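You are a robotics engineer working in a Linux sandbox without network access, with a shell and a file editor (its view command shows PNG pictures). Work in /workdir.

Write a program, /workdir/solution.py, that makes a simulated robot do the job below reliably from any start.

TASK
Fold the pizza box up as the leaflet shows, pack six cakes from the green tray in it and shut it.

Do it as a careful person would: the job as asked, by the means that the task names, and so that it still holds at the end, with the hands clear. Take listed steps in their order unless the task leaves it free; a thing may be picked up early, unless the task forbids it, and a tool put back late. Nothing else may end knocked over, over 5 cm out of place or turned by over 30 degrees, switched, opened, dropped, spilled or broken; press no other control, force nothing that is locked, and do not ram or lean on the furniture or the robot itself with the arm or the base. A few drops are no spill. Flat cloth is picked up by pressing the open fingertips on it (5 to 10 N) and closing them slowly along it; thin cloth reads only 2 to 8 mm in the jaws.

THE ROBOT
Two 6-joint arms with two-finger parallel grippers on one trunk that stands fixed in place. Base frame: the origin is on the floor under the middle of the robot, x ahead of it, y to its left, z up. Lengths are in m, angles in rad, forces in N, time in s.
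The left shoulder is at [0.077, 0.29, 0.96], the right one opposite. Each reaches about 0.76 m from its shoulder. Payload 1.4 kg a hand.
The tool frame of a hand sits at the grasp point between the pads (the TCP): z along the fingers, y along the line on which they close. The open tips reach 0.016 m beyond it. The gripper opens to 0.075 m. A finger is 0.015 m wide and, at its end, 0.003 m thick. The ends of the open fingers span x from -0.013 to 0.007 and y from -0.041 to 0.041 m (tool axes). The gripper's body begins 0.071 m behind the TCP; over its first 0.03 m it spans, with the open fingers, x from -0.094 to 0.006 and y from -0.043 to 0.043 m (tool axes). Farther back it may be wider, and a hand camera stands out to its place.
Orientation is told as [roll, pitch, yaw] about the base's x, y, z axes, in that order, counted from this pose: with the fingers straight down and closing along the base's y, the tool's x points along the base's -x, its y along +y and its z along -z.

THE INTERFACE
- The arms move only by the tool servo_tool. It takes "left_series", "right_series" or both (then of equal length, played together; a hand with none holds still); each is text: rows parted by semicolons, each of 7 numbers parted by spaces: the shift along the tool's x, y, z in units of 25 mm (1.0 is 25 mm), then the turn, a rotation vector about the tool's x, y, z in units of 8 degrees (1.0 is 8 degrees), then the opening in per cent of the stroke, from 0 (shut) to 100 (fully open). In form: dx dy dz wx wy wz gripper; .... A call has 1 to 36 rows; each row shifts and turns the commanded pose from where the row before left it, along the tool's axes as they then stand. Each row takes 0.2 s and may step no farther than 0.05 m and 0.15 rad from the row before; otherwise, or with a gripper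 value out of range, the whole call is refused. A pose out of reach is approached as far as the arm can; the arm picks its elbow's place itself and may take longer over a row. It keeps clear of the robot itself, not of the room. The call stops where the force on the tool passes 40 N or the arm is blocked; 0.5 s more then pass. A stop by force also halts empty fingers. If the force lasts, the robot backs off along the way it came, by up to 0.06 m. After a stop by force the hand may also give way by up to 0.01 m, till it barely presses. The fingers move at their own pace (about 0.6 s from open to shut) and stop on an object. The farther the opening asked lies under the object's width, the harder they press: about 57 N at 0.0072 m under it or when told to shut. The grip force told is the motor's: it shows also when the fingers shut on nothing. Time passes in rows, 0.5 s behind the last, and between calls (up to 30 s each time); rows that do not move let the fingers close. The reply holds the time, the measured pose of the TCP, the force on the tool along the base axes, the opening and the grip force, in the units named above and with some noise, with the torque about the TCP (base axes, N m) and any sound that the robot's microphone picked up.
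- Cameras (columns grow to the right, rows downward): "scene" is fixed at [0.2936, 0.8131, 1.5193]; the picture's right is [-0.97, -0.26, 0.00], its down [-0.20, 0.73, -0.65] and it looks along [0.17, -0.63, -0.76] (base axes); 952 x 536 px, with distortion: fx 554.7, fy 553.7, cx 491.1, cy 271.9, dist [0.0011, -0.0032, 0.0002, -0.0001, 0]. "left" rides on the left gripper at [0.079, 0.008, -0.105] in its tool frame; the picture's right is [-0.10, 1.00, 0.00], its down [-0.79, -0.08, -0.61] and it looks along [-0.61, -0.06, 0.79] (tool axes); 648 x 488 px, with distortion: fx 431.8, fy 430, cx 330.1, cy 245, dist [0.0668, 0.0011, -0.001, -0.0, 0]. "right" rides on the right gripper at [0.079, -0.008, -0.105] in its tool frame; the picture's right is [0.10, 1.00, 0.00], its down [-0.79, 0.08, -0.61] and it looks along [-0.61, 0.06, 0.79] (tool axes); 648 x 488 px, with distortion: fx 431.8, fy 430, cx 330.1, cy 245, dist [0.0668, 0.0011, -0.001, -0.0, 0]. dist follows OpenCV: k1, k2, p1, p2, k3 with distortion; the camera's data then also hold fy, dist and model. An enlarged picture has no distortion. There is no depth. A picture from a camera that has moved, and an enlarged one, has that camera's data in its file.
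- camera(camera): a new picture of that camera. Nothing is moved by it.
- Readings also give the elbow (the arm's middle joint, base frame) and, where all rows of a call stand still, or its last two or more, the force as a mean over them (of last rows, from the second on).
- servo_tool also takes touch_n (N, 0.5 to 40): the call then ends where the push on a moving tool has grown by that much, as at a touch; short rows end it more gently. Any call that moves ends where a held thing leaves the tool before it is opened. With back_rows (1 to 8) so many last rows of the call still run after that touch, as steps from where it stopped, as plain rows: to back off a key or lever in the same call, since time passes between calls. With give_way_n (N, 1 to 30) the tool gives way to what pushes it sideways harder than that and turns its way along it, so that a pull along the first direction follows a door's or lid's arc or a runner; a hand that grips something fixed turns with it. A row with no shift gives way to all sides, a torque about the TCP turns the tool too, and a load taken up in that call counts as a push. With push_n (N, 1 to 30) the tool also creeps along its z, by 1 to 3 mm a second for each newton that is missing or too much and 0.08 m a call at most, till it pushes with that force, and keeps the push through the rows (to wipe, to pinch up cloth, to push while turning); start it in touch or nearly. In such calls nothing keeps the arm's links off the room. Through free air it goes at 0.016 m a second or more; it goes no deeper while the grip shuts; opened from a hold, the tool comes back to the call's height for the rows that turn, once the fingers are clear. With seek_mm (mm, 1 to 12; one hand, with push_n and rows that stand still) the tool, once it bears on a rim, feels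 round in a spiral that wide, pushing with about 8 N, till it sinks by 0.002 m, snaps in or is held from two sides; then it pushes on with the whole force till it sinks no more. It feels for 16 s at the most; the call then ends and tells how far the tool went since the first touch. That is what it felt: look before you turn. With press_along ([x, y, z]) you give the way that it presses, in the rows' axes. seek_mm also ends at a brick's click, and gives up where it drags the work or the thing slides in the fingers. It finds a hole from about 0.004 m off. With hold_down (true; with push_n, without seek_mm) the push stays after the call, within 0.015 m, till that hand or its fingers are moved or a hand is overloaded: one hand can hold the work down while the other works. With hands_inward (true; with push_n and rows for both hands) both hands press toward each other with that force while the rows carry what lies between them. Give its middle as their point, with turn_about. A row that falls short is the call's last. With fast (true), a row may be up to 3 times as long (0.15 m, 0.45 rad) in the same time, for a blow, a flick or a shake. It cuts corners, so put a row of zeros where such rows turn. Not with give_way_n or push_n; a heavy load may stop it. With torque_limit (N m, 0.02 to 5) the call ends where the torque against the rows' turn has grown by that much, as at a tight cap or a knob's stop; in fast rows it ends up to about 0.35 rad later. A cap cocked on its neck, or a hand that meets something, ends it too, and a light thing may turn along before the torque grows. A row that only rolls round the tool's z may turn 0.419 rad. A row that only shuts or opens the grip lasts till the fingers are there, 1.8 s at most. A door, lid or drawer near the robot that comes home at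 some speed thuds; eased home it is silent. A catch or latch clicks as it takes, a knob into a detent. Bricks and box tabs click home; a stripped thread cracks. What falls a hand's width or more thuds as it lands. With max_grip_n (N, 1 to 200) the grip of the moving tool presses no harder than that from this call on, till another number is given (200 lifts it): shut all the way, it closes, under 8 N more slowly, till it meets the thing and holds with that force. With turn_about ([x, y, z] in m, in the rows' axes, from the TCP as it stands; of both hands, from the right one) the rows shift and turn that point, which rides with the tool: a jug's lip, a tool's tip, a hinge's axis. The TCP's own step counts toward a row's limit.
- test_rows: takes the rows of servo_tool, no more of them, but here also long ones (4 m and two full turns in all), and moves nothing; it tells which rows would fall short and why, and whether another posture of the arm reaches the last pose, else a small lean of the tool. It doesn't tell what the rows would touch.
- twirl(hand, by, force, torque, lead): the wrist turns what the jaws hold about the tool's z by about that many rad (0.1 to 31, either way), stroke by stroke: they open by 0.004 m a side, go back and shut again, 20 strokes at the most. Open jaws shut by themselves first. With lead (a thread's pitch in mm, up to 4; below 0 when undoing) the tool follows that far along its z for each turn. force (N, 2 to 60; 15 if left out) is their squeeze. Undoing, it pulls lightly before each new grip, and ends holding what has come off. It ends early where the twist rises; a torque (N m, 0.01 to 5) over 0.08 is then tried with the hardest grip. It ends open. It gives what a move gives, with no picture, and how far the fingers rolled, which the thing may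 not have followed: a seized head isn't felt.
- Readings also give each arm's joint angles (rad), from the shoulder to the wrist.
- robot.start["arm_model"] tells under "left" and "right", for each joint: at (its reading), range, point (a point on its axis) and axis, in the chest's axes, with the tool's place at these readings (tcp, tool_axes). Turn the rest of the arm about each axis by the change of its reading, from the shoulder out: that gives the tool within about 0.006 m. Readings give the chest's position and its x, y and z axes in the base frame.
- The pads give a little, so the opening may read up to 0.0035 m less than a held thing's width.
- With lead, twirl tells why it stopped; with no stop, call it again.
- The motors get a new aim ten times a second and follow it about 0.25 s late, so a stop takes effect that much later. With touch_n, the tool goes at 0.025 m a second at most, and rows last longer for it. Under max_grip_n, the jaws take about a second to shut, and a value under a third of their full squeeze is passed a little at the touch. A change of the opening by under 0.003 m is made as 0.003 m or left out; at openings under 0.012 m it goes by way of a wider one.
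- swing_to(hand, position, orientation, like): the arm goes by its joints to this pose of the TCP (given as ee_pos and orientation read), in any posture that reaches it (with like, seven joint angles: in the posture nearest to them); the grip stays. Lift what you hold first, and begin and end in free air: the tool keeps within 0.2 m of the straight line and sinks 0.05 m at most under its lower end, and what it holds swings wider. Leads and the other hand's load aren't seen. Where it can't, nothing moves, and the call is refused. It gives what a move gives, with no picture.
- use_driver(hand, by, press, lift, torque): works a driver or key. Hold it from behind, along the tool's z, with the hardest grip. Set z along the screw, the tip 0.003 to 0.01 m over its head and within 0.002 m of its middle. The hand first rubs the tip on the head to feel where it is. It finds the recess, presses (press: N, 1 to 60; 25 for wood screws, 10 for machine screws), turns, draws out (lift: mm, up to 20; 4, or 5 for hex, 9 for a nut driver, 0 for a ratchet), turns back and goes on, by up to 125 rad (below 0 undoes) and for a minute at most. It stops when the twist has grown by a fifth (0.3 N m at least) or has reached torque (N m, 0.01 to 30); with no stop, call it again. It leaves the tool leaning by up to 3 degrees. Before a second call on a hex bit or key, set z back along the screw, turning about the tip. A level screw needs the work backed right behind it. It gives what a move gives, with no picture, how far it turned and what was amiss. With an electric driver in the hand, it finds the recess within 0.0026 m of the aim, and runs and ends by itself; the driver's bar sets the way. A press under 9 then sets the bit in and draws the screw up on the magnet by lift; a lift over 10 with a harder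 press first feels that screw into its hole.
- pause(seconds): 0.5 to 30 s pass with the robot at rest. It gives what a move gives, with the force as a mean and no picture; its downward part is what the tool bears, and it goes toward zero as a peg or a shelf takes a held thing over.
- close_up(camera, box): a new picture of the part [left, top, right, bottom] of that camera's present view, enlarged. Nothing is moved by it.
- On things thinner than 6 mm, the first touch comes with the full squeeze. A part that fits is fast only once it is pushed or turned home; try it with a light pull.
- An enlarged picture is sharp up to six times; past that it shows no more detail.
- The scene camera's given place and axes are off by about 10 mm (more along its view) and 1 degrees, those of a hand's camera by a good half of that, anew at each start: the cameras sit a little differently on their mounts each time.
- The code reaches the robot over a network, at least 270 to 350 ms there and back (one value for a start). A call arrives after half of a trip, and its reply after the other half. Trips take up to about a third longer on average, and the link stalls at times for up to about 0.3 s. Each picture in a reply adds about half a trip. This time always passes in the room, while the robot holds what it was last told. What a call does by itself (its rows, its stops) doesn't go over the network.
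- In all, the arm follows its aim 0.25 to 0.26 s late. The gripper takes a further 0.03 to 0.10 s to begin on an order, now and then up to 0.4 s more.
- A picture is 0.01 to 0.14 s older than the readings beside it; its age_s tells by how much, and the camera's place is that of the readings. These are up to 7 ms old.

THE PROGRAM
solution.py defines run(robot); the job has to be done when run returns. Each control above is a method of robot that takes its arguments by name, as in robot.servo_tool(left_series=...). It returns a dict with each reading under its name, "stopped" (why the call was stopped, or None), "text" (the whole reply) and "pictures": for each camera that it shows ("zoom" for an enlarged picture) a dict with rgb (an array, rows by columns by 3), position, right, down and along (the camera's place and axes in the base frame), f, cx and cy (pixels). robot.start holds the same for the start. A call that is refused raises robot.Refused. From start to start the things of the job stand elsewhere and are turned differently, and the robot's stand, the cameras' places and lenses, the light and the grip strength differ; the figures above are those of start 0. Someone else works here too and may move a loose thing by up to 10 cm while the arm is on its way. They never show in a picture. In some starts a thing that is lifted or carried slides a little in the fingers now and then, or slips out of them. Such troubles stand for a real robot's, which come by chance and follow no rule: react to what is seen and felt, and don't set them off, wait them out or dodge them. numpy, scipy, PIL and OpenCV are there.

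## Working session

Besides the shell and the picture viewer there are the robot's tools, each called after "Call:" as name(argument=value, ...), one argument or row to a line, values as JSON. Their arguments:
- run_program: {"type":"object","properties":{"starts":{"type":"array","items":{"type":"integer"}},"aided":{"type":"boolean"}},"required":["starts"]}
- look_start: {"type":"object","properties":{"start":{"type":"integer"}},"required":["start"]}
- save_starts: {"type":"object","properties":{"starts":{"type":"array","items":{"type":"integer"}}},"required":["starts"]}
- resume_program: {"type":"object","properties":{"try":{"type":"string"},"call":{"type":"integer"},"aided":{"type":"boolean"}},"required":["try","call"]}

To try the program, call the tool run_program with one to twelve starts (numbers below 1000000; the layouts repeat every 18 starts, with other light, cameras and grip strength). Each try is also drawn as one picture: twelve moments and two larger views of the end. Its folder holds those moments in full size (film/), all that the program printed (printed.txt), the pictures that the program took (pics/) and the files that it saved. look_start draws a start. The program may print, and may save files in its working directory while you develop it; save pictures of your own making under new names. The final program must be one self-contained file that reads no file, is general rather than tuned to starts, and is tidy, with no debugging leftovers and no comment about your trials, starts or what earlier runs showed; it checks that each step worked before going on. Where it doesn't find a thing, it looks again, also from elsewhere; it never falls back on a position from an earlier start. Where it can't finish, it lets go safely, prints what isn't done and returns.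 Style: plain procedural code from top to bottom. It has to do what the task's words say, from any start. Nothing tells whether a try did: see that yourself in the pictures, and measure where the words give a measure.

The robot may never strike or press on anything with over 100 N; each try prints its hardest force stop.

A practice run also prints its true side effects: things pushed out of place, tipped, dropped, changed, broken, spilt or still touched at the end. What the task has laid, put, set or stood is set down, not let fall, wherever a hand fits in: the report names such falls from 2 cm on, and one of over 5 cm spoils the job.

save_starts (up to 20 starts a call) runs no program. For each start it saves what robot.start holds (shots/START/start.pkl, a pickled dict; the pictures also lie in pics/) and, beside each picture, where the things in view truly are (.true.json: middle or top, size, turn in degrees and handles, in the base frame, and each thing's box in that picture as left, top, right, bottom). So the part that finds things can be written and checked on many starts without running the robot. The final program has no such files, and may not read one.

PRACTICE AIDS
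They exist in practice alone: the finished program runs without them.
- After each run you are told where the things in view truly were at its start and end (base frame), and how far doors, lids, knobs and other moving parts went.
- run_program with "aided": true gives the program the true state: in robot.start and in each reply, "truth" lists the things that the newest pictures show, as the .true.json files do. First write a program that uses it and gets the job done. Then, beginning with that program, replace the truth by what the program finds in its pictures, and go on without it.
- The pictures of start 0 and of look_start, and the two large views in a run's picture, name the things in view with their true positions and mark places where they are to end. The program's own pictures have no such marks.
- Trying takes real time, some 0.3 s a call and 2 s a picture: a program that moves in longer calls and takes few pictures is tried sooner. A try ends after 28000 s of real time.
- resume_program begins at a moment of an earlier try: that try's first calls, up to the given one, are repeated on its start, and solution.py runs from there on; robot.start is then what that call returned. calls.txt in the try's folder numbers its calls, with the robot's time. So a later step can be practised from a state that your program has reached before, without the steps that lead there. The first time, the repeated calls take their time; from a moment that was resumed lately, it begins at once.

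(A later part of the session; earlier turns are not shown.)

```bash
cd /workdir && sed -n 1,330p dev/two.py
```

```text
SPRINGBACK = [0, 13, 17, 29, 40, 54, 71, 102, 119, 144, 160], [0, 0, 3, 10, 16, 24, 34, 51, 63, 79, 94]
CREASE_MOMENT = 1.3
ROLL = 35


class Trouble(Exception):
    pass


def springs_back(name, peak):
    X[name] = np.maximum(X[name], np.interp(peak, *SPRINGBACK))


def lift(hand, height=0.075):
    aim = pose(*S['aim', hand][:3])
    above = raised(hand, aim, max(height, aim[0][2] - TABLE + 0.04))
    make_room(hand, above)
    go(hand, aim, above)


def hovering(hand, aim, distance=0.08):
    return eased(hand, pose(aim[0] - aim[1][:, 2] * distance, *aim[1:3]))


def hardest(hand, aim, direction, most=18.0):
    """The hardest push this way that the soft arm gives at this pose without taking itself for blocked."""
    (a, A, *_), (b, B, *_) = (strained(hand, pose(*aim[:3], unit(direction) * force)) for force in (0, 10))
    return unit(direction) * min(most, 1.0 / np.linalg.norm(b - a), 3.6 / Rotation.from_matrix(A.T @ B).magnitude())


def stances(hand, spots, against, angles={}):
    """Poses in which the shut fingers can press on the card at these spots, each with its merit."""
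    frames, found = panel_frames(angles), []
    for spot in spots:
        point = on_box(*(*spot, 0.003)[:3])
        out = outward(hand, point)
        for back, sideways, roll in itertools.product((-15, 0, 15, 28, 40), (-30, -15, 0, 15, 30), range(-100, 101, 40)):
            aim = pose(point, rot(cross(out, UP), back) @ rot(out, sideways) @ rot(UP, roll) @ facing(-out))
            reach = margin(hand, aim)
            if reach > 0.05:
                balls = spheres(hand, aim)
                room = min(off_card(balls[2:], frames), 0.015) + min(off_trunk(balls, 0.1), 0.02) + min((balls[14:, 2] - balls[14:, 3]).min() - TABLE, 0.05)
                if room > 0.06 and off_card(balls[2:], frames) > 0.004:
                    aim = pose(*aim[:3], against + hardest(hand, aim, -UP))
                    found.append((min(reach, 0.25) * 0.15 - np.hypot(back, sideways) * 0.0002 + 2 * room - 0.003 * aim[3][2], aim))
    return found


def team_up(works, spots, against, angles):
    """The best pair of a work, given as (hand, merit, poses, particulars), and a hold for the other hand."""
    pairs, frames = [], panel_frames()
    for hand in {work[0] for work in works}:
        holder = other(hand)
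        holds = [(merit, aim, claimed(holder, raised(holder, aim, 0.075)), np.vstack([claimed(holder, aim), spheres(holder, aim)]))
                 for merit, aim in stances(holder, spots, against, angles)]
        rated = [(merit + np.interp(margin(hand, *poses), [-1, 0.04, 0.2], [-2, 0.012, 0.06]) + 3 * min(off_card(spheres(hand, poses[1])[8:], frames), 0.012), poses, how)
                 for worker, merit, poses, how in works if worker == hand]
        for merit, poses, how in sorted(rated, key=lambda work: -work[0])[:14]:
            waiting, busy = claimed(hand, poses[0]), np.vstack([balls(hand, p) for p in poses for balls in (claimed, spheres)[:1 + p[3].any()]])
            merit += 2 * min(min(off_trunk(spheres(hand, p), 0.05) for p in poses), 0.02)
            for worth, aim, over, down in holds:
                spin = max(abs(cross(p[0] - aim[0], p[3])[2]) for p in poses)
                room = min(apart(over, waiting), apart(down, busy), 0.045)
                pairs.append((merit + worth + 3 * room - 0.2 * max(spin - 0.25, 0), hand, how, aim, poses))
    _, hand, how, aim, poses = max(pairs, key=lambda pair: pair[0])
    plan_info(hand, how, aim, poses)
    return hand, how, aim, poses[0]


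def press(hand, aim):
    go(hand, raised(hand, aim, aim[0][2] - TABLE + 0.015))
    return go(hand, pose(*aim[:3]), pose(*aim[:3], UP * aim[3][2] * 0.7), aim, step=0.006)


def get_ready(works, spots, against=np.zeros(3), angles={}):
    """Brings both hands over their places and looks; returns the working hand, the particulars of its work and the hold."""
    hand, how, stance, first = team_up(works, spots, against, angles)
    travel(hand, first)
    travel(other(hand), raised(other(hand), stance, max(0.075, stance[0][2] - TABLE + 0.03)))
    look()
    return hand, how, stance


def drag(place):
    """Both hands press on the card and slide it to this place (x, y, turn)."""
    def path(aim):
        start, turn = box_frame()[0], place[2] - X['box'][2]
        points = [start + k * (np.array([*place[:2], TABLE]) - start) + turned(UP * turn * k) @ (aim[0] - start) for k in np.linspace(0, 1.3, 16)]
        pull = (points[-1] - points[0]) / max(np.linalg.norm(points[-1] - points[0]), 0.03)
        return [eased(hand, pose(point, aim[1], 0, (0.4 * pull - UP) * 8), limit=20) for point in points]

    hand = 'left'
    works = [(hand, merit, [raised(hand, aim, 0.075), *path(aim)[::15]], aim) for merit, aim in stances(hand, [(-0.04, 0.15), (-0.04, 0.19)], np.zeros(3))]
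    _, first, second = get_ready(works, [(-0.05, -0.02), (-0.02, -0.02)])
    paths = {}
    for hand, aim in zip(HANDS, (first, second)):
        paths[hand] = path(aim)
        press(hand, pose(*aim[:3], -UP * 8))
    play({hand: through(hand, path[:1]) [-1:] + path + path[-1:] * 3 for hand, path in paths.items()}); show('dragged', HANDS)
    X['box'] = np.array(place, float)
    play({hand: [pose(*path[-1][:3], -UP * 4)] * 2 for hand, path in paths.items()})
    let_go()


def section(name, place, sign, sideways, way=1):
    """An upright plane across a crease of the base: a point under the crease, the way outward, the axes of a tool that closes in it."""
    outline = PANELS[name][1]
    along = unit(outline[1] - outline[0])
    out = box_frame()[1] @ cross(UP, along) * way
    R = rot(out, sideways) @ facing(sign * cross(out, UP))
    return on_box(*((outline[0] + outline[1]) / 2 + np.abs(along) * place)[:2], max(-0.006 * R[2, 0], 0.01 * R[2, 0])), out, R


def finger(plane, s, z, push=0.0, down=0.0, gap=0.07, lean=4.0, which=1):
    """The pose that has the outer fingertip (or the inner one) at s beyond the crease and z over the table, and pushes inward and down."""
    point, out, R = plane
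    T = rot(cross(UP, out), lean)
    return pose(point + out * s + UP * z - which * T @ out * gap / 2, T @ R, gap, -out * push - UP * down)


def fingertip(hand, plane, which=1):
    """Where that fingertip has got to in the plane."""
    point, out, _ = plane
    tip, R = measured(hand)
    tip = tip - FLEX * S['aim', hand][3][:3] + which * R[:, 1] * np.sign(R[:, 1] @ out) * S['reply'][hand + '_grip_width'] / 2
    return np.array([out, UP]) @ (tip - point)


def catch_path(plane, width, force, resistance, top):
    """Carries an edge up by friction till the crease has given way."""
    path = []
    for a in np.radians(top) * np.linspace(0, 1, 23) ** 1.35:
        along, across = force * np.cos(a), resistance * min(1, 0.12 + a / 0.24)
        path.append(finger(plane, width * np.cos(a), width * np.sin(a), along * np.cos(a) + across * np.sin(a), along * np.sin(a) - across * np.cos(a)))
    return path


def feel_table(hand, plane, s):
    """Sets the outer finger on the table and returns the plane with the height that it felt."""
    go(hand, finger(plane, s, 0.015))
    go(hand, finger(plane, s, 0), finger(plane, s, 0, 0, 4), step=0.006, wait=1); info('table', hand, plane)
    return plane[0] + UP * np.clip(fingertip(hand, plane)[1], -0.006, 0.008), *plane[1:]


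def catch_edge(name, width, way, force, top, spots, onward=lambda plane: [], angles={}):
    """Lifts the edge that lies this far from a crease, outward or across the base, while the other hand holds the card down beyond it."""
    resistance = CREASE_MOMENT * np.linalg.norm(np.diff(PANELS[name][1][:2], axis=0)) / width + 0.2
    works = []
    for hand, *how in itertools.product(HANDS, (-0.045, -0.015, 0.015), (-1, 1), range(-36, 37, 6), [way]):
        plane = section(name, *how)
        poses = [eased(hand, finger(plane, width + 0.01, 0.08)), *catch_path(plane, width, force, resistance, top)[::11], *onward(plane)[::-5]]
        works.append((hand, -0.001 * abs(how[2]) - 0.1 * abs(how[0]), poses, how))
    hand, how, stance = get_ready(works, spots, plane[1] * force * 0.45, angles)
    press(other(hand), stance)
    point, out, R = plane = feel_table(hand, section(name, *how), width + 0.01)
    go(hand, finger(plane, width, 0, 3, 2), finger(plane, width, 0, force, 2), step=0.005, wait=2); info('edge', hand, plane)
    plane = point + out * np.clip(fingertip(hand, plane)[0] - width, -0.006, 0.006), out, R
    path = catch_path(plane, width, force, resistance, top)
    play({hand: path}); info('carried', hand, plane)
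    return hand, plane, path


def break_side(where):
    """Breaks a side's crease: one hand holds that side flat, the other lifts the opposite edge of the blank."""
    name, width, sign = where + ' side', 0.2539, 1 if where == 'far' else -1
    hand, plane, path = catch_edge(name, width, -1, 6, 33, [(sign * 0.119, v) for v in (-0.06, -0.035, -0.01, 0.015)])
    s, z = fingertip(hand, plane)
    if np.hypot(s, z) > width - 0.013:
        springs_back(name, np.degrees(np.arctan2(z, s)))
        play({hand: path[-2:4:-2] + [finger(plane, width + 0.012, 0.012)]})
    let_go(); true_angles(); show('broken r%.0f' % (np.hypot(s, z) * 1000))


def sweep_pose(plane, width, angle, resistance):
    """Holds a flap at this angle: up to upright with the finger's face behind its edge, from there with the tip on its back."""
    a = np.radians(angle)
    depth = np.interp(angle, [90, 130], [0.014, 0.009])
    if angle <= 90:
        push = resistance * np.interp(angle, [20, 90], [1.6, 1])
        return finger(plane, width * np.cos(a) + 0.001, max(0.002, width * np.sin(a) - depth), push, (push * np.sin(a) - resistance) * np.cos(a),
                      np.interp(angle, [50, 90], [0.07, 0.03]))
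    radius, force = width - depth, resistance * width / (width - depth)
    return finger(plane, radius * np.cos(a) + HALF_CARD * np.sin(a), HALF_CARD + radius * np.sin(a) - HALF_CARD * np.cos(a),
                  force * np.sin(a), -force * np.cos(a), 0.03)


def last_push(hand, plane, width, peak, resistance):
    """A side that is to stay upright has to be pressed hard against its stop."""
    aim = sweep_pose(plane, width, peak, resistance)
    return pose(*aim[:3], hardest(hand, aim, -0.42 * plane[1] - UP, 15.0)) if peak > 130 else aim


def raise_flap(name, width, peak, places, spots):
    """Raises a flap of the base whose edge is off the table while the other hand holds the base down."""
    resistance = CREASE_MOMENT * np.linalg.norm(np.diff(PANELS[name][1][:2], axis=0)) / width
    works = []
    for hand, *how in itertools.product(HANDS, places, (-1, 1), range(-36, 37, 6)):
        plane = section(name, *how)
        poses = [eased(hand, finger(plane, width + 0.01, 0.08)), finger(plane, 0.02, width + 0.035, gap=0.04), *(sweep_pose(plane, width, a, resistance) for a in (10, 50, 90)), last_push(hand, plane, width, peak, resistance)]
        works.append((hand, -0.001 * abs(how[2]) - 0.1 * abs(how[0]), poses, how))
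    hand, how, stance = get_ready(works, spots, plane[1] * resistance * 0.7)
    press(other(hand), stance)
    now = X[name][0]
    plane = feel_table(hand, section(name, *how), width * np.cos(np.radians(now)) + 0.01)
    go(hand, *(sweep_pose(plane, width, a, resistance * min(1, 0.1 + (a - now) / 25)) for a in np.linspace(now, min(peak - 6, 138), 24)),
       last_push(hand, plane, width, peak, resistance), step=0.02, wait=3)
    for _ in range(4):
        if peak > 130 and fingertip(hand, plane)[1] > 0.0245:
            info('dwell', hand, plane); go(hand, S['aim', hand], wait=2)
    s, z = fingertip(hand, plane)
    reached = np.degrees(np.arctan2(z - HALF_CARD, s) - HALF_CARD / width); info('reached %.0f F%.0f' % (reached, np.linalg.norm(S['aim', hand][3])), hand, plane)
    springs_back(name, reached)
    now = X[name][0]
    go(hand, *(sweep_pose(plane, width, a, resistance * k) for a, k in zip(np.linspace(reached, min(now, 90), 6), np.linspace(1, 0, 6))),
       finger(plane, width * np.cos(np.radians(now)) + 0.014, width * np.sin(np.radians(now)) - 0.008, gap=0.04)); info('off', hand, plane)
    let_go(); true_angles(); show(name)


def let_go():
    hands = sorted(HANDS, key=lambda hand: -S['aim', hand][3][2])
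    go(hands[1], pose(*S['aim', hands[1]][:3], -UP * 3))
    for hand in hands:
        lift(hand)


def fold_side(where):
    sign = 1 if where == 'near' else -1
    raise_flap(where + ' side', 0.0509, 148, (-0.045, -0.015, 0.015), [(sign * u, v) for u in (0.055,) for v in (-0.06, -0.035, -0.01, 0.015)])


def grasping(hand, name, point, R, gap, angles):
    """The pose of a hand that holds a panel by its faces; point and axes are told for the flat blank."""
    turns, shifts = panel_frames(angles)
    k = NAMES.index(name)
    return eased(hand, pose(turns[k] @ point + shifts[k], turns[k] @ R, gap), limit=10)


def along_knots(knots, n):
    return [[np.interp(k, np.arange(len(knots)), column) for column in zip(*knots)] for k in np.linspace(0, len(knots) - 1, n)]


def supposing(place, function, *arguments):
    """What the function would give with the box at this place."""
    now, X['box'] = X['box'], np.array(place, float)
    result = function(*arguments)
    X['box'] = now
    return result


def box_places(yaws):
    """Places for the formed box between the table's edge, the leaflet and the tray, at these turns."""
    return [(x, max(0.11, S['right end'] + 0.1015 * abs(np.sin(a)) + 0.083 * np.cos(a)), a) for a in np.radians(yaws) for x in np.linspace(*S['depths'], 3)]


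def wall_grip(how, gap=0.0, force=0.0):
    """The right hand's pose on the double front wall."""
    u, sign, lean = how
    B = box_frame()[1]
    return pose(on_box(u, -0.078, 0.027), rot(B[:, 1], -lean) @ facing(sign * B[:, 0]), gap, -UP * force, -B[:, 0] * force * 0.015)


def wall_grips():
    """The ways to grip the front wall where it now stands, with the merit of each and the room that it takes up."""
    found = {}
    for how in itertools.product((-0.06, -0.02, 0.02, 0.06), (-1, 1), range(0, 41, 10)):
        aim = wall_grip(how, 0, 8)
        reach = margin('right', aim, hovering('right', aim, 0.05))
        if reach > 0.04:
            balls = np.vstack([claimed('right', aim), spheres('right', aim)])
            found[how] = np.interp(reach, [0.04, 0.15], [0, 0.02]) + np.interp(off_trunk(balls[len(balls) // 2:], 0.03), [-0.1, 0.012, 0.03], [-2, 0, 0.02]) - 0.0002 * how[2], balls
    return found


def take_box(how):
    """The right hand grips the front wall."""
    if S.get('grip') != how:
        leave_box()
        travel('right', hovering('right', wall_grip(how, 0.05), 0.08))
        look()
        settle('right', hovering('right', wall_grip(how, 0.05), 0.04))
        go('right', wall_grip(how, 0.05), step=0.012, wait=1)
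        go('right', wall_grip(how), wait=4); show('taken %s' % (how,), ['right'])
        S['grip'] = how


def move_box(place):
    steps = along_knots([X['box'], place], 2 + int(np.linalg.norm((place - X['box']) * [40, 40, 9])))
    go('right', *(supposing(step, wall_grip, S['grip'], 0, 1) for step in steps))
    X['box'] = np.array(place, float)
    go('right', wall_grip(S['grip'], 0, 8), wait=1); show('moved', ['right'])


def leave_box():
    if how := S.pop('grip', None):
        go('right', wall_grip(how), wall_grip(how, 0.035), wait=2)
        go('right', hovering('right', S['aim', 'right'], 0.07))


def tab_path(name, point, R, ahead, peak, lid, n):
    """The left hand comes to a panel, takes it by its faces and turns it in to `peak`, while it leans the lid to that angle."""
    outline, now = PANELS[name][1], X[name][0]
    point = np.array([*point, HALF_CARD]) + R[:, 0] * 0.004
    first = grasping('left', name, point, rot(outline[1] - outline[0], ahead) @ R, 0.055 if outline[0, 1] > 0.1 else 0.035, {})
    bends = (dict(zip((name, 'lid'), (np.interp(k, [0, 1], [now + max(ahead, 0), peak]), np.interp(k, [0, 0.5], [X['lid'][0], lid])))) for k in np.linspace(0, 1, n))
    return [hovering('left', first, 0.06), first, *(grasping('left', name, point, R, 0, angles) for angles in bends)]


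def tab_works(name, point, directions, peak, lids):
    """The ways to bend a panel with the fingers in one of these directions, the first of which are the better."""
    works = []
    for (rank, into), sign, ahead, lid in itertools.product(enumerate(directions), (-1, 1), (0, -12, 12), lids):
        R = np.array([cross(sign * UP, into), sign * UP, into]).T
        if 'wing' not in name or R[0, 0] * point[0] < 0:
            how = name, point, R, ahead, peak, lid
            works.append(('left', -0.0005 * abs(ahead) - 0.008 * rank - 0.0004 * abs(lid - X['lid'][0]), tab_path(*how, 5), how))
    return works


def bend_tab(how):
    """Bends the panel and holds it a while, so that its crease takes the set."""
    name, point, R, _, peak, lid = how
    hand, poses = 'left', tab_path(*how, 21)
    settle(hand, hovering(hand, poses[1], 0.03))
    go(hand, poses[1], step=0.01, wait=1)
    go(hand, poses[2], wait=4); show('grip', [hand])
    go(hand, *poses[3:], turn=0.14, wait=1)
    S['robot'].pause(seconds=12); picture('left'); show('peak', [hand])
    X[name][0] = 0.59 * (peak - 5)
```

```bash
cd /workdir && sed -n 330,620p dev/two.py
```

```text
    X[name][0] = 0.59 * (peak - 5)
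    poses = [grasping(hand, name, np.array([*point, HALF_CARD]) + R[:, 0] * 0.004, R, 0, {name: angle, 'lid': lid}) for angle in np.linspace(peak, X[name][0] + 8, 10)]
    go(hand, *poses, turn=0.14)
    go(hand, pose(*poses[-1][:2], 0.04), wait=2)
    go(hand, hovering(hand, S['aim', hand], 0.05 if name.endswith('ear') else 0.09))
    lift(hand)


def fold_front_ear(where):
    u = 1 if where == 'far' else -1
    works = tab_works(where + ' front ear', (u * 0.127, -0.116), [rot(UP, u * tilt) @ [-u, 0, 0] for tilt in (0, 12, -12, 24)], 140, [0])
    _, how, stance = get_ready(works, [(-u * 0.07, -0.17), (-u * 0.03, -0.17)])
    press('right', stance)
    bend_tab(how)
    let_go()


def fold_held(name, point, directions, peak, lids, yaws):
    """The right hand turns the box to where the left one can best bend this panel, and holds it there."""
    def options():
        grips, found = wall_grips(), []
        worth = 4 * min(off_trunk(np.c_[placed(RIM, RIM_PANEL), 0 * RIM_PANEL]), 0.04)
        works = [(merit + np.interp(margin('left', *poses), [-1, 0.04, 0.2], [-2, 0, 0.06]), poses, how) for _, merit, poses, how in tab_works(name, point, directions, peak, lids)]
        for merit, poses, how in sorted(works, key=lambda work: -work[0])[:6]:
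            balls = [spheres('left', p) for p in poses]
            merit += worth + 3 * min(*(off_trunk(b, 0.03) for b in balls), 0.025) + 3 * min(off_card(balls[1][8:]), 0.012)
            found += [(merit + grips[grip][0] + here[grip][0] + np.interp(apart(np.vstack(balls), grips[grip][1]), [-0.1, 0.03, 0.05], [-2, 0, 0.05]), X['box'], grip, how)
                      for grip in grips.keys() & here.keys()]
        return found

    here = wall_grips()
    _, place, grip, how = max((option for place in box_places(yaws) for option in supposing(place, options)),
                              key=lambda option: option[0] - 0.02 * abs(option[1][2] - X['box'][2]) + 0.03 * (option[2] == S.get('grip')))
    if off_card(spheres('left', S['aim', 'left'])) < 0.15:
        go('left', raised('left', S['aim', 'left'], 0.3 if X['lid'] > 20 else 0.12))
    take_box(grip)
    move_box(place); plan_info('left', [*place[:2], np.degrees(place[2]), *how[3:], np.degrees(np.arcsin(how[2][int(name.endswith('ear')), 2]))], S['aim', 'right'], tab_path(*how, 9))
    glance()
    travel('left', tab_path(*how, 2)[0])
    bend_tab(how)


def fold_back_ear(where):
    u = 1 if where == 'far' else -1
    fold_held(where + ' back ear', (u * 0.127, 0.118), [rot(UP, -u * tilt) @ [-u, 0, 0] for tilt in (12, 0, -12)], 156, [0], (-15, 0, 15))


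def fold_wing(where):
    u = 1 if where == 'far' else -1
    fold_held(where + ' wing', (u * 0.128, 0.25), [rot(UP, -u * tilt) @ [0, -1, 0] for tilt in (20, 14, 8, 2)], 157, X['lid'][0] + np.array([0, -15, 15]), (0, 15, 30, 45, 60))


def fold_lid_flap():
    fold_held('lid flap', (0.03, 0.305), [rot(UP, tilt) @ [0, -1, 0] for tilt in (0, 20, -20)], 118, np.array([65, 55, 45]) - X['back wall'][0], (-15, 0, 15))


FLOOR = [(u, v) for u in (-0.06, -0.04, -0.02) for v in (-0.025, -0.01, 0.005)]


def tip_base(name):
    """Breaks the crease of the front or back wall: one hand holds that wall flat, the other lifts the base by a side."""
    v = 1 if name == 'back wall' else -1

    def path(hand, where, place, sign, tilt):
        u = 1 if where == 'far' else -1
        R = rot(UP, tilt) @ np.array([(0, -sign * u, 0), (0, 0, sign), (-u, 0, 0)]).T
        tip, R = grasping(hand, where + ' side', np.array([u * 0.132, place, HALF_CARD]), R, 0, {})[:2]
        point, out, _ = section(name, 0, 1, 0)
        turns = [(rot(cross(UP, out), a), min(1, a / 14)) for a in np.linspace(0, 40, 13)]
        return [pose(tip, R, 0.035)] + [eased(hand, pose(point + T @ (tip - point), T @ R, 0, T @ UP * 2.8 * k), limit=10) for T, k in turns]

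    works = []
    for hand, *how in itertools.product(HANDS, ('near', 'far'), (-0.025 * v, -0.055 * v), (-1, 1), (-30, -15, 0, 15, 30)):
        poses = path(hand, *how)
        works.append((hand, -0.0005 * abs(how[3]), [hovering(hand, poses[0], 0.06), *poses[::5], poses[-1]], how))
    hand, how, stance = get_ready(works, [(0, v * 0.099)])
    press(other(hand), stance)
    poses = path(hand, *how)
    go(hand, hovering(hand, poses[0], 0.04), poses[0], step=0.02, wait=1)
    go(hand, poses[1], wait=3); show('grip', [hand])
    go(hand, *poses[1:], wait=2); show('tipped', [hand])
    springs_back(name, 27)
    go(hand, *poses[-2:0:-1])
    go(hand, poses[0], wait=2)
    let_go(); true_angles(); show(name)


def raise_front():
    tip_base('front wall')
    raise_flap('front wall', 0.1065, 90, (-0.02, 0, 0.02), [(u, 0.025) for u in (-0.04, -0.015, 0.015, 0.04)])


def roll_pose(plane, wall, fold, moment, gap=0.03):
    """The inner finger holds the inner wall bent over by `fold` from the front wall, pressing as steeply as friction lets it."""
    w, f, radius = np.radians(wall), np.radians(wall + fold), 0.044
    steep = f + np.radians(np.interp(fold, [0, 25, 80, 105], [0, 17, 17, 5]))
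    return finger(plane, 0.051 * np.cos(w) + radius * np.cos(f) + 0.003 * np.sin(f), HALF_CARD + 0.051 * np.sin(w) + radius * np.sin(f) - HALF_CARD * np.cos(f),
                  moment / radius * np.sin(steep), -moment / radius * np.cos(steep), gap, np.interp(wall + fold, [110, 165], [10, -8]), -1)


def tuck_pose(plane, fold):
    """Bends the inner wall down by this angle with the inner finger while the outer one backs the front wall."""
    f = np.radians(fold)
    s = -0.004 - 0.037 * np.cos(f) - HALF_CARD * np.sin(f)
    return finger(plane, s, 0.0525 - 0.037 * np.sin(f) + HALF_CARD * np.cos(f), np.interp(fold, [0, 25, 50], [-1, -2, 0]), np.interp(fold, [0, 45, 80], [8.5, 6, 3]),
                  np.interp(fold, [25, 50], [0.016, 0.003]) - s, np.interp(fold, [0, 25], [-8, 0]), -1)


def roll_path(plane):
    """Breaks the wall top's crease against the ears, lets them spring back, and rolls the inner wall over them and down."""
    now, width = X['front wall'][0], 0.1065
    path = [finger(plane, width * np.cos(np.radians(now)) + 0.022, width * np.sin(np.radians(now)) - 0.016, 0, 0, 0.03, 10, -1)]
    for knots, n in [([(now + 5, 0, 0.02), (86, 5, 0.13)], 8), ([(88, 10, 0.18), (91, 27, 0.28), (90, 70, 0.29)], 12),
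                     ([(88, 62, 0.2), (66, 36, 0.06)], 4), ([(70, 44, 0.1), (80, 72, 0.28), (80, 102, 0.36, 0.055)], 12)]:
        path += [roll_pose(plane, *knot) for knot in along_knots([(*knot, 0.03)[:4] for knot in knots], n)]
    return path + [tuck_pose(plane, fold) for fold in np.linspace(5, 80, 16)]


def roll_front():
    works = []
    for hand, *how in itertools.product(HANDS, (-0.03, 0, 0.03), (-1, 1), range(-42, 43, 6)):
        path = roll_path(section('front wall', *how))
        works.append((hand, -0.001 * abs(how[2]) - 0.1 * abs(how[0]), [raised(hand, path[0], 0.12)] + path[::9] + path[-1:], how))
    hand, how, stance = get_ready(works, [(u, v) for u in (-0.05, 0, 0.05) for v in (0.02, 0.04)], box_frame()[1][:, 1] * -2)
    plane = section('front wall', *how)
    press(other(hand), stance)
    path = roll_path(plane)
    go(hand, raised(hand, path[0], 0.12), path[0], wait=1); info('behind', hand, plane, -1)
    for i in range(1, len(path), 4):
        go(hand, *path[i:i + 4]); info('roll %.0f' % (S['reply'][hand + '_grip_width'] * 1000), hand, plane, -1)
    seat_tabs(hand, plane)


def seat_tabs(hand, plane):
    """One hand pinches the double wall and lets it slip while the other presses on its top, till the tabs click into their slots."""
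    holder, pinch = other(hand), finger(plane, -0.0035, 0.015, 0, 2, 0.004, 0, 0)
    go(hand, pinch, wait=5); info('shut %.1f' % (S['reply'][hand + '_grip_width'] * 1000), hand, plane, -1)
    busy = claimed(hand, pinch)
    options = [(merit + 0.06 * abs(aim[1][:, 0] @ plane[1]) + 3 * min(apart(claimed(holder, p), busy) for p in (aim, raised(holder, aim, 0.08))).clip(None, 0.045), aim)
               for merit, aim in stances(holder, [(u, -0.077, 0.055) for u in (-0.07, -0.045, 0.045, 0.07)], np.zeros(3))]
    stance = max(options, key=lambda option: option[0])[1]
    plan_info(hand, [], stance, [pinch])
    lift(holder, 0.08)
    travel(holder, raised(holder, stance, 0.08))
    press(holder, stance)
    S['clicks'] = 0
    for _ in range(4):
        go(hand, pinch, wait=3)
        go(hand, pose(*pinch[:2], 0.022, pinch[3][:3]), wait=4); show('slipped')
        if S['clicks'] >= 2:
            break
    let_go(); true_angles(); show('seated')


def holding_lid(plane, wall, lid, gap=0.0, depth=0.065, pull=0.0, push=0.0):
    """Holds the lid by its faces from above, pulls along it and pushes across it; the plane is that of the lid's crease in the flat blank."""
    w, a, radius = np.radians(wall), np.radians(wall + lid), 0.1963 - depth
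    return finger(plane, 0.051 * (np.cos(w) - 1) + radius * np.cos(a), HALF_CARD + 0.051 * np.sin(w) + radius * np.sin(a),
                  push * np.sin(a) - pull * np.cos(a), -push * np.cos(a) - pull * np.sin(a), gap, 90 - wall - lid, 0)


def lid_pull(plane):
    """The lid's crease is the weaker one, so the back wall is raised by a pull along the lid."""
    return [holding_lid(plane, wall, 100 - 0.85 * wall, 0, 0.065, np.interp(wall, [10, 30, 70], [2, 4, 4.5]), np.interp(wall, [10, 70], [0.5, 2])) for wall in range(10, 71, 4)]


def raise_lid():
    width, resistance = 0.1963, 1.0
    hand, plane, _ = catch_edge('lid', width, 1, 7, 62, [(u, v) for u in (-0.07, -0.055, -0.04) for v in (0.005, 0.02)], lid_pull, {'back wall': 65, 'lid': 45})
    go(hand, eased(hand, finger(plane, 0.13, 0.19)), finger(plane, 0.21, 0.13), finger(plane, 0.21, 0.03)); info('freed', hand, plane)
    go(hand, *(sweep_pose(plane, width, a, resistance) for a in np.linspace(12, 112, 24)), step=0.015, wait=1); picture('right'); info('swept', hand, plane)
    go(hand, holding_lid(plane, 8, 90, 0.03), step=0.012)
    path = lid_pull(plane)
    go(hand, holding_lid(plane, 8, 90), wait=4); picture('right'); info('grasped %.1f' % (S['reply'][hand + '_grip_width'] * 1000), hand, plane, 0)
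    go(hand, *path, wait=1); picture("right"); info('lid', hand, plane, 0)
    X['back wall'][0], X['lid'][0] = 27, 53
    go(hand, holding_lid(plane, 50, 42), holding_lid(plane, 27, 54), step=0.012)
    go(hand, holding_lid(plane, 27, 54, 0.05), wait=2)
    go(hand, eased(hand, holding_lid(plane, 27, 54, 0.05, -0.025)))
    go('right', pose(*S['aim', 'right'][:3])); lift('right'); inspect('lid up')


def wall_planes():
    """Planes across the back wall's crease in which the left hand can lie nearly level behind it, each with its merit."""
    for place, sign, sideways in itertools.product((-0.03, 0, 0.03), (-1, 1), range(-30, 31, 6)):
        _, out, R = section('back wall', place, sign, sideways)
        plane = on_box(place, 0.0815), out, R
        poses = [straddle(plane, 22, 0, 0.09), straddle(plane, 45, 0), straddle(plane, 90, 8), straddle(plane, 90, 6, 0, 17)]
        yield min(margin('left', *poses), 0.2) - 0.002 * abs(sideways) - abs(place), plane


def straddle(plane, wall, force, behind=0.0, lean=None):
    """The open hand pushes the back wall with its lower finger, while its upper one is over the lid."""
    lean = lean or np.interp(wall, [22, 50], [67, 75])
    w, steep = np.radians([wall, min(wall + 15, 98)])
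    s, z = 0.045 * np.cos(w) + 0.002 * np.sin(w) + behind, HALF_CARD + 0.045 * np.sin(w) - HALF_CARD * np.cos(w) + 0.3 * max(behind - 0.035, 0)
    tip, R, *rest = finger(plane, s, z, force * np.sin(steep), -force * np.cos(steep), OPEN, lean)
    lower, T = plane[0] + plane[1] * s + UP * z, rot(R[:, 2], np.interp(lean, [32, 60], [ROLL, 0]))
    return lower + T @ (tip - lower), T @ R, *rest


def holding_cake(hand, bottom, turn, lean, gap=0.0, rise=0.0, force=0.0):
    """The pose at a cake that stands on this point; the fingers lean away from the shoulder, turned about the upright by `turn`."""
    way = rot(UP, turn) @ outward(hand, bottom)
    R = rot(cross(way, UP), lean) @ facing(-way)
    return pose(bottom + UP * (0.017 + rise) + R @ [0.003, 0, 0.008], R, gap, -UP * force)


def cake_grips(hand, bottom, others):
    """For each lean of the hand, the best turn at a cake's place, with its merit."""
    frames, found = panel_frames(), {}
    cakes = np.array([(*cake[:2], cake[2] + 0.01, 0.023) for cake in others] + [(0, 0, 9, 0)])
    for lean, turn in itertools.product(range(0, 37, 6), range(-90, 91, 15)):
        poses = [holding_cake(hand, bottom, turn, lean, 0.056, rise) for rise in (0, 0.08)]
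        reach = margin(hand, *poses)
        if reach > 0.04:
            balls = spheres(hand, poses[0])
            room = min(off_card(balls[2:], frames), 0.008) + 0.5 * min(apart(balls, cakes), 0.006) + min(off_trunk(balls, 0.08), 0.02)
            found[lean] = max(found.get(lean, (-9,)), (0.2 * min(reach, 0.15) + 8 * room - 0.0004 * lean - 0.00005 * abs(turn), turn))
    return found


def pack_cake(cakes, packed, slot):
    """Carries the cake that suits best to this place in the box."""
    options = []
    for hand in HANDS:
        there = cake_grips(hand, slot, packed)
        for k, cake in enumerate(cakes):
            here = cake_grips(hand, cake, cakes[:k] + cakes[k + 1:])
            options += [(here[lean][0] + there[lean][0] + 0.08 * (hand == 'right') + 0.05 * cake[1], hand, k, lean, here[lean][1], there[lean][1]) for lean in here.keys() & there.keys()]
    merit, hand, k, lean, first, second = max(options); print('cake', round(merit, 3), hand, k, lean, first, second)
    travel(hand, holding_cake(hand, cakes[k], first, lean, 0.066, 0.08), wait=1)
    cake = find_cake(hand, cakes.pop(k))
    settle(hand, holding_cake(hand, cake, first, lean, 0.066, 0.035))
    go(hand, holding_cake(hand, cake, first, lean, 0.066), step=0.012, wait=1)
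    go(hand, holding_cake(hand, cake, first, lean), max_grip_n=4); show('cake', [hand])
    make_room(hand, holding_cake(hand, slot, second, lean, 0, 0.075))
    go(hand, holding_cake(hand, cake, first, lean, 0, 0.075), holding_cake(hand, slot, second, lean, 0, 0.075), carrying=True)
    settle(hand, holding_cake(hand, slot, second, lean, 0, 0.034), step=0.015, carrying=True)
    go(hand, holding_cake(hand, slot, second, lean), holding_cake(hand, slot, second, lean, 0, 0, 1), step=0.008, wait=1, carrying=True); show('set', [hand])
    go(hand, holding_cake(hand, slot, second, lean, 0.054), wait=2)
    go(hand, holding_cake(hand, slot, second, lean, 0.054, 0.08), step=0.02, max_grip_n=200); picture(hand); show_cakes()
    packed.append(slot)


def pack_cakes():
    cakes, packed = find_cakes(), []
    for v, u in itertools.product((0.034, -0.025), (0.056, 0, -0.056)):
        pack_cake(cakes, packed, on_box(u, v, 0.003))


def shut_lid():
    """The left hand pushes the back wall upright and the lid half down, so that its wings slip in before the back ears.
    The right one backs the box meanwhile, then bends the flap with one finger, keeps the lid down with the other, and tucks the flap in."""
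    back = max(wall_planes(), key=lambda option: option[0])[1]
    fronts = [section('front wall', 0, sign, sideways) for sign in (-1, 1) for sideways in range(-24, 25, 6)]
    front = max(fronts, key=lambda plane: min(margin('right', finger(plane, 0, 0.03, 0, 0, 0, 38), finger(plane, 0.01, 0.15, 0, 0, 0.03, 55), finger(plane, -0.015, 0.056, 0, 0, 0.03, 55)), 0.25) - 0.2 * abs(plane[2][2, 0]))

    def backing(force, s=0.002, z=0.03):
        return finger(front, s, z, force, 0.25 * force, 0, 38)

    def tucking(s, z, push, down=0.0):
        return finger(front, s, z, push, down, 0.032, 55)

    travel('right', backing(0, 0.03, 0.1))
    settle('right', backing(0, 0.012))
    now = max(22, X['back wall'][0])
    travel('left', straddle(back, now, 0, 0.13))
    settle('left', straddle(back, now, 0, 0.1))
    go('right', backing(0), step=0.006)
    for knots in ([(now, 0, 0.1, 70), (now, 0, 0.05, 72), (now, 1, 0, 74)], [(now, 1, 0, 74), (70, 4.5, 0, 75), (90, 8, 0, 70)], [(90, 8, 0, 70), (90, 8, 0, 46)]):
        knots = along_knots(knots, 12) + knots[-1:]
        play({'left': [straddle(back, *knot) for knot in knots], 'right': [backing(max(knot[1] - 1, 0)) for knot in knots]}); picture('right'); info('shut', 'left', back)
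    S['robot'].pause(seconds=8)
    play({'left': [straddle(back, 90, force, 0, 46) for force in np.linspace(8, 0.5, 6)], 'right': [backing(force) for force in np.linspace(7, 0, 6)]}); info('eased', 'left', back)
    go('right', backing(0, 0.05, 0.04), tucking(0.05, 0.1, 0), tucking(0.02, 0.14, 0), step=0.015)
    settle('right', tucking(-0.003, 0.135, 0)); picture('right'); show('over', HANDS)
    for knots in ([(-0.003, 0.135, 0), (0, 0.092, 0)], [(0, 0.092, 0), (-0.008, 0.084, 4), (-0.017, 0.08, 8)], [(-0.017, 0.08, 8), (-0.015, 0.056, 8)]):
        knots = along_knots(knots, 9) + knots[-1:]
        play({'right': [tucking(*knot) for knot in knots], 'left': [straddle(back, 90, 0.5 + knot[2], 0, 46) for knot in knots]}); picture('right'); show('flap', HANDS)
    go('right', tucking(-0.015, 0.056, 8, 2), wait=1); picture('right'); show('down', HANDS)
    knots = along_knots([(-0.015, 0.056, 8, 2), (-0.006, 0.057, 0, 1), (0.025, 0.062, 0, 0)], 10)
    play({'right': [tucking(*knot) for knot in knots], 'left': [straddle(back, 90, 0.5 + knot[2], 0, 46) for knot in knots]}); picture('right'); show('in', HANDS)
    go('right', backing(0, 0.025, 0.11), backing(0, -0.03, 0.11), step=0.02); picture('right'); show('above')
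    go('right', finger(front, -0.03, 0.055, 0, 0, 0, 38), finger(front, -0.03, 0.055, 0, 6, 0, 38), step=0.006, wait=2); picture('right'); show('home', HANDS)
    S['robot'].pause(seconds=12)
    go('left', straddle(back, 90, 0, 0.03, 46))
    let_go()
    X['back wall'][0] = X['lid'][0] = X['lid flap'][0] = 90
    inspect('shut')
```

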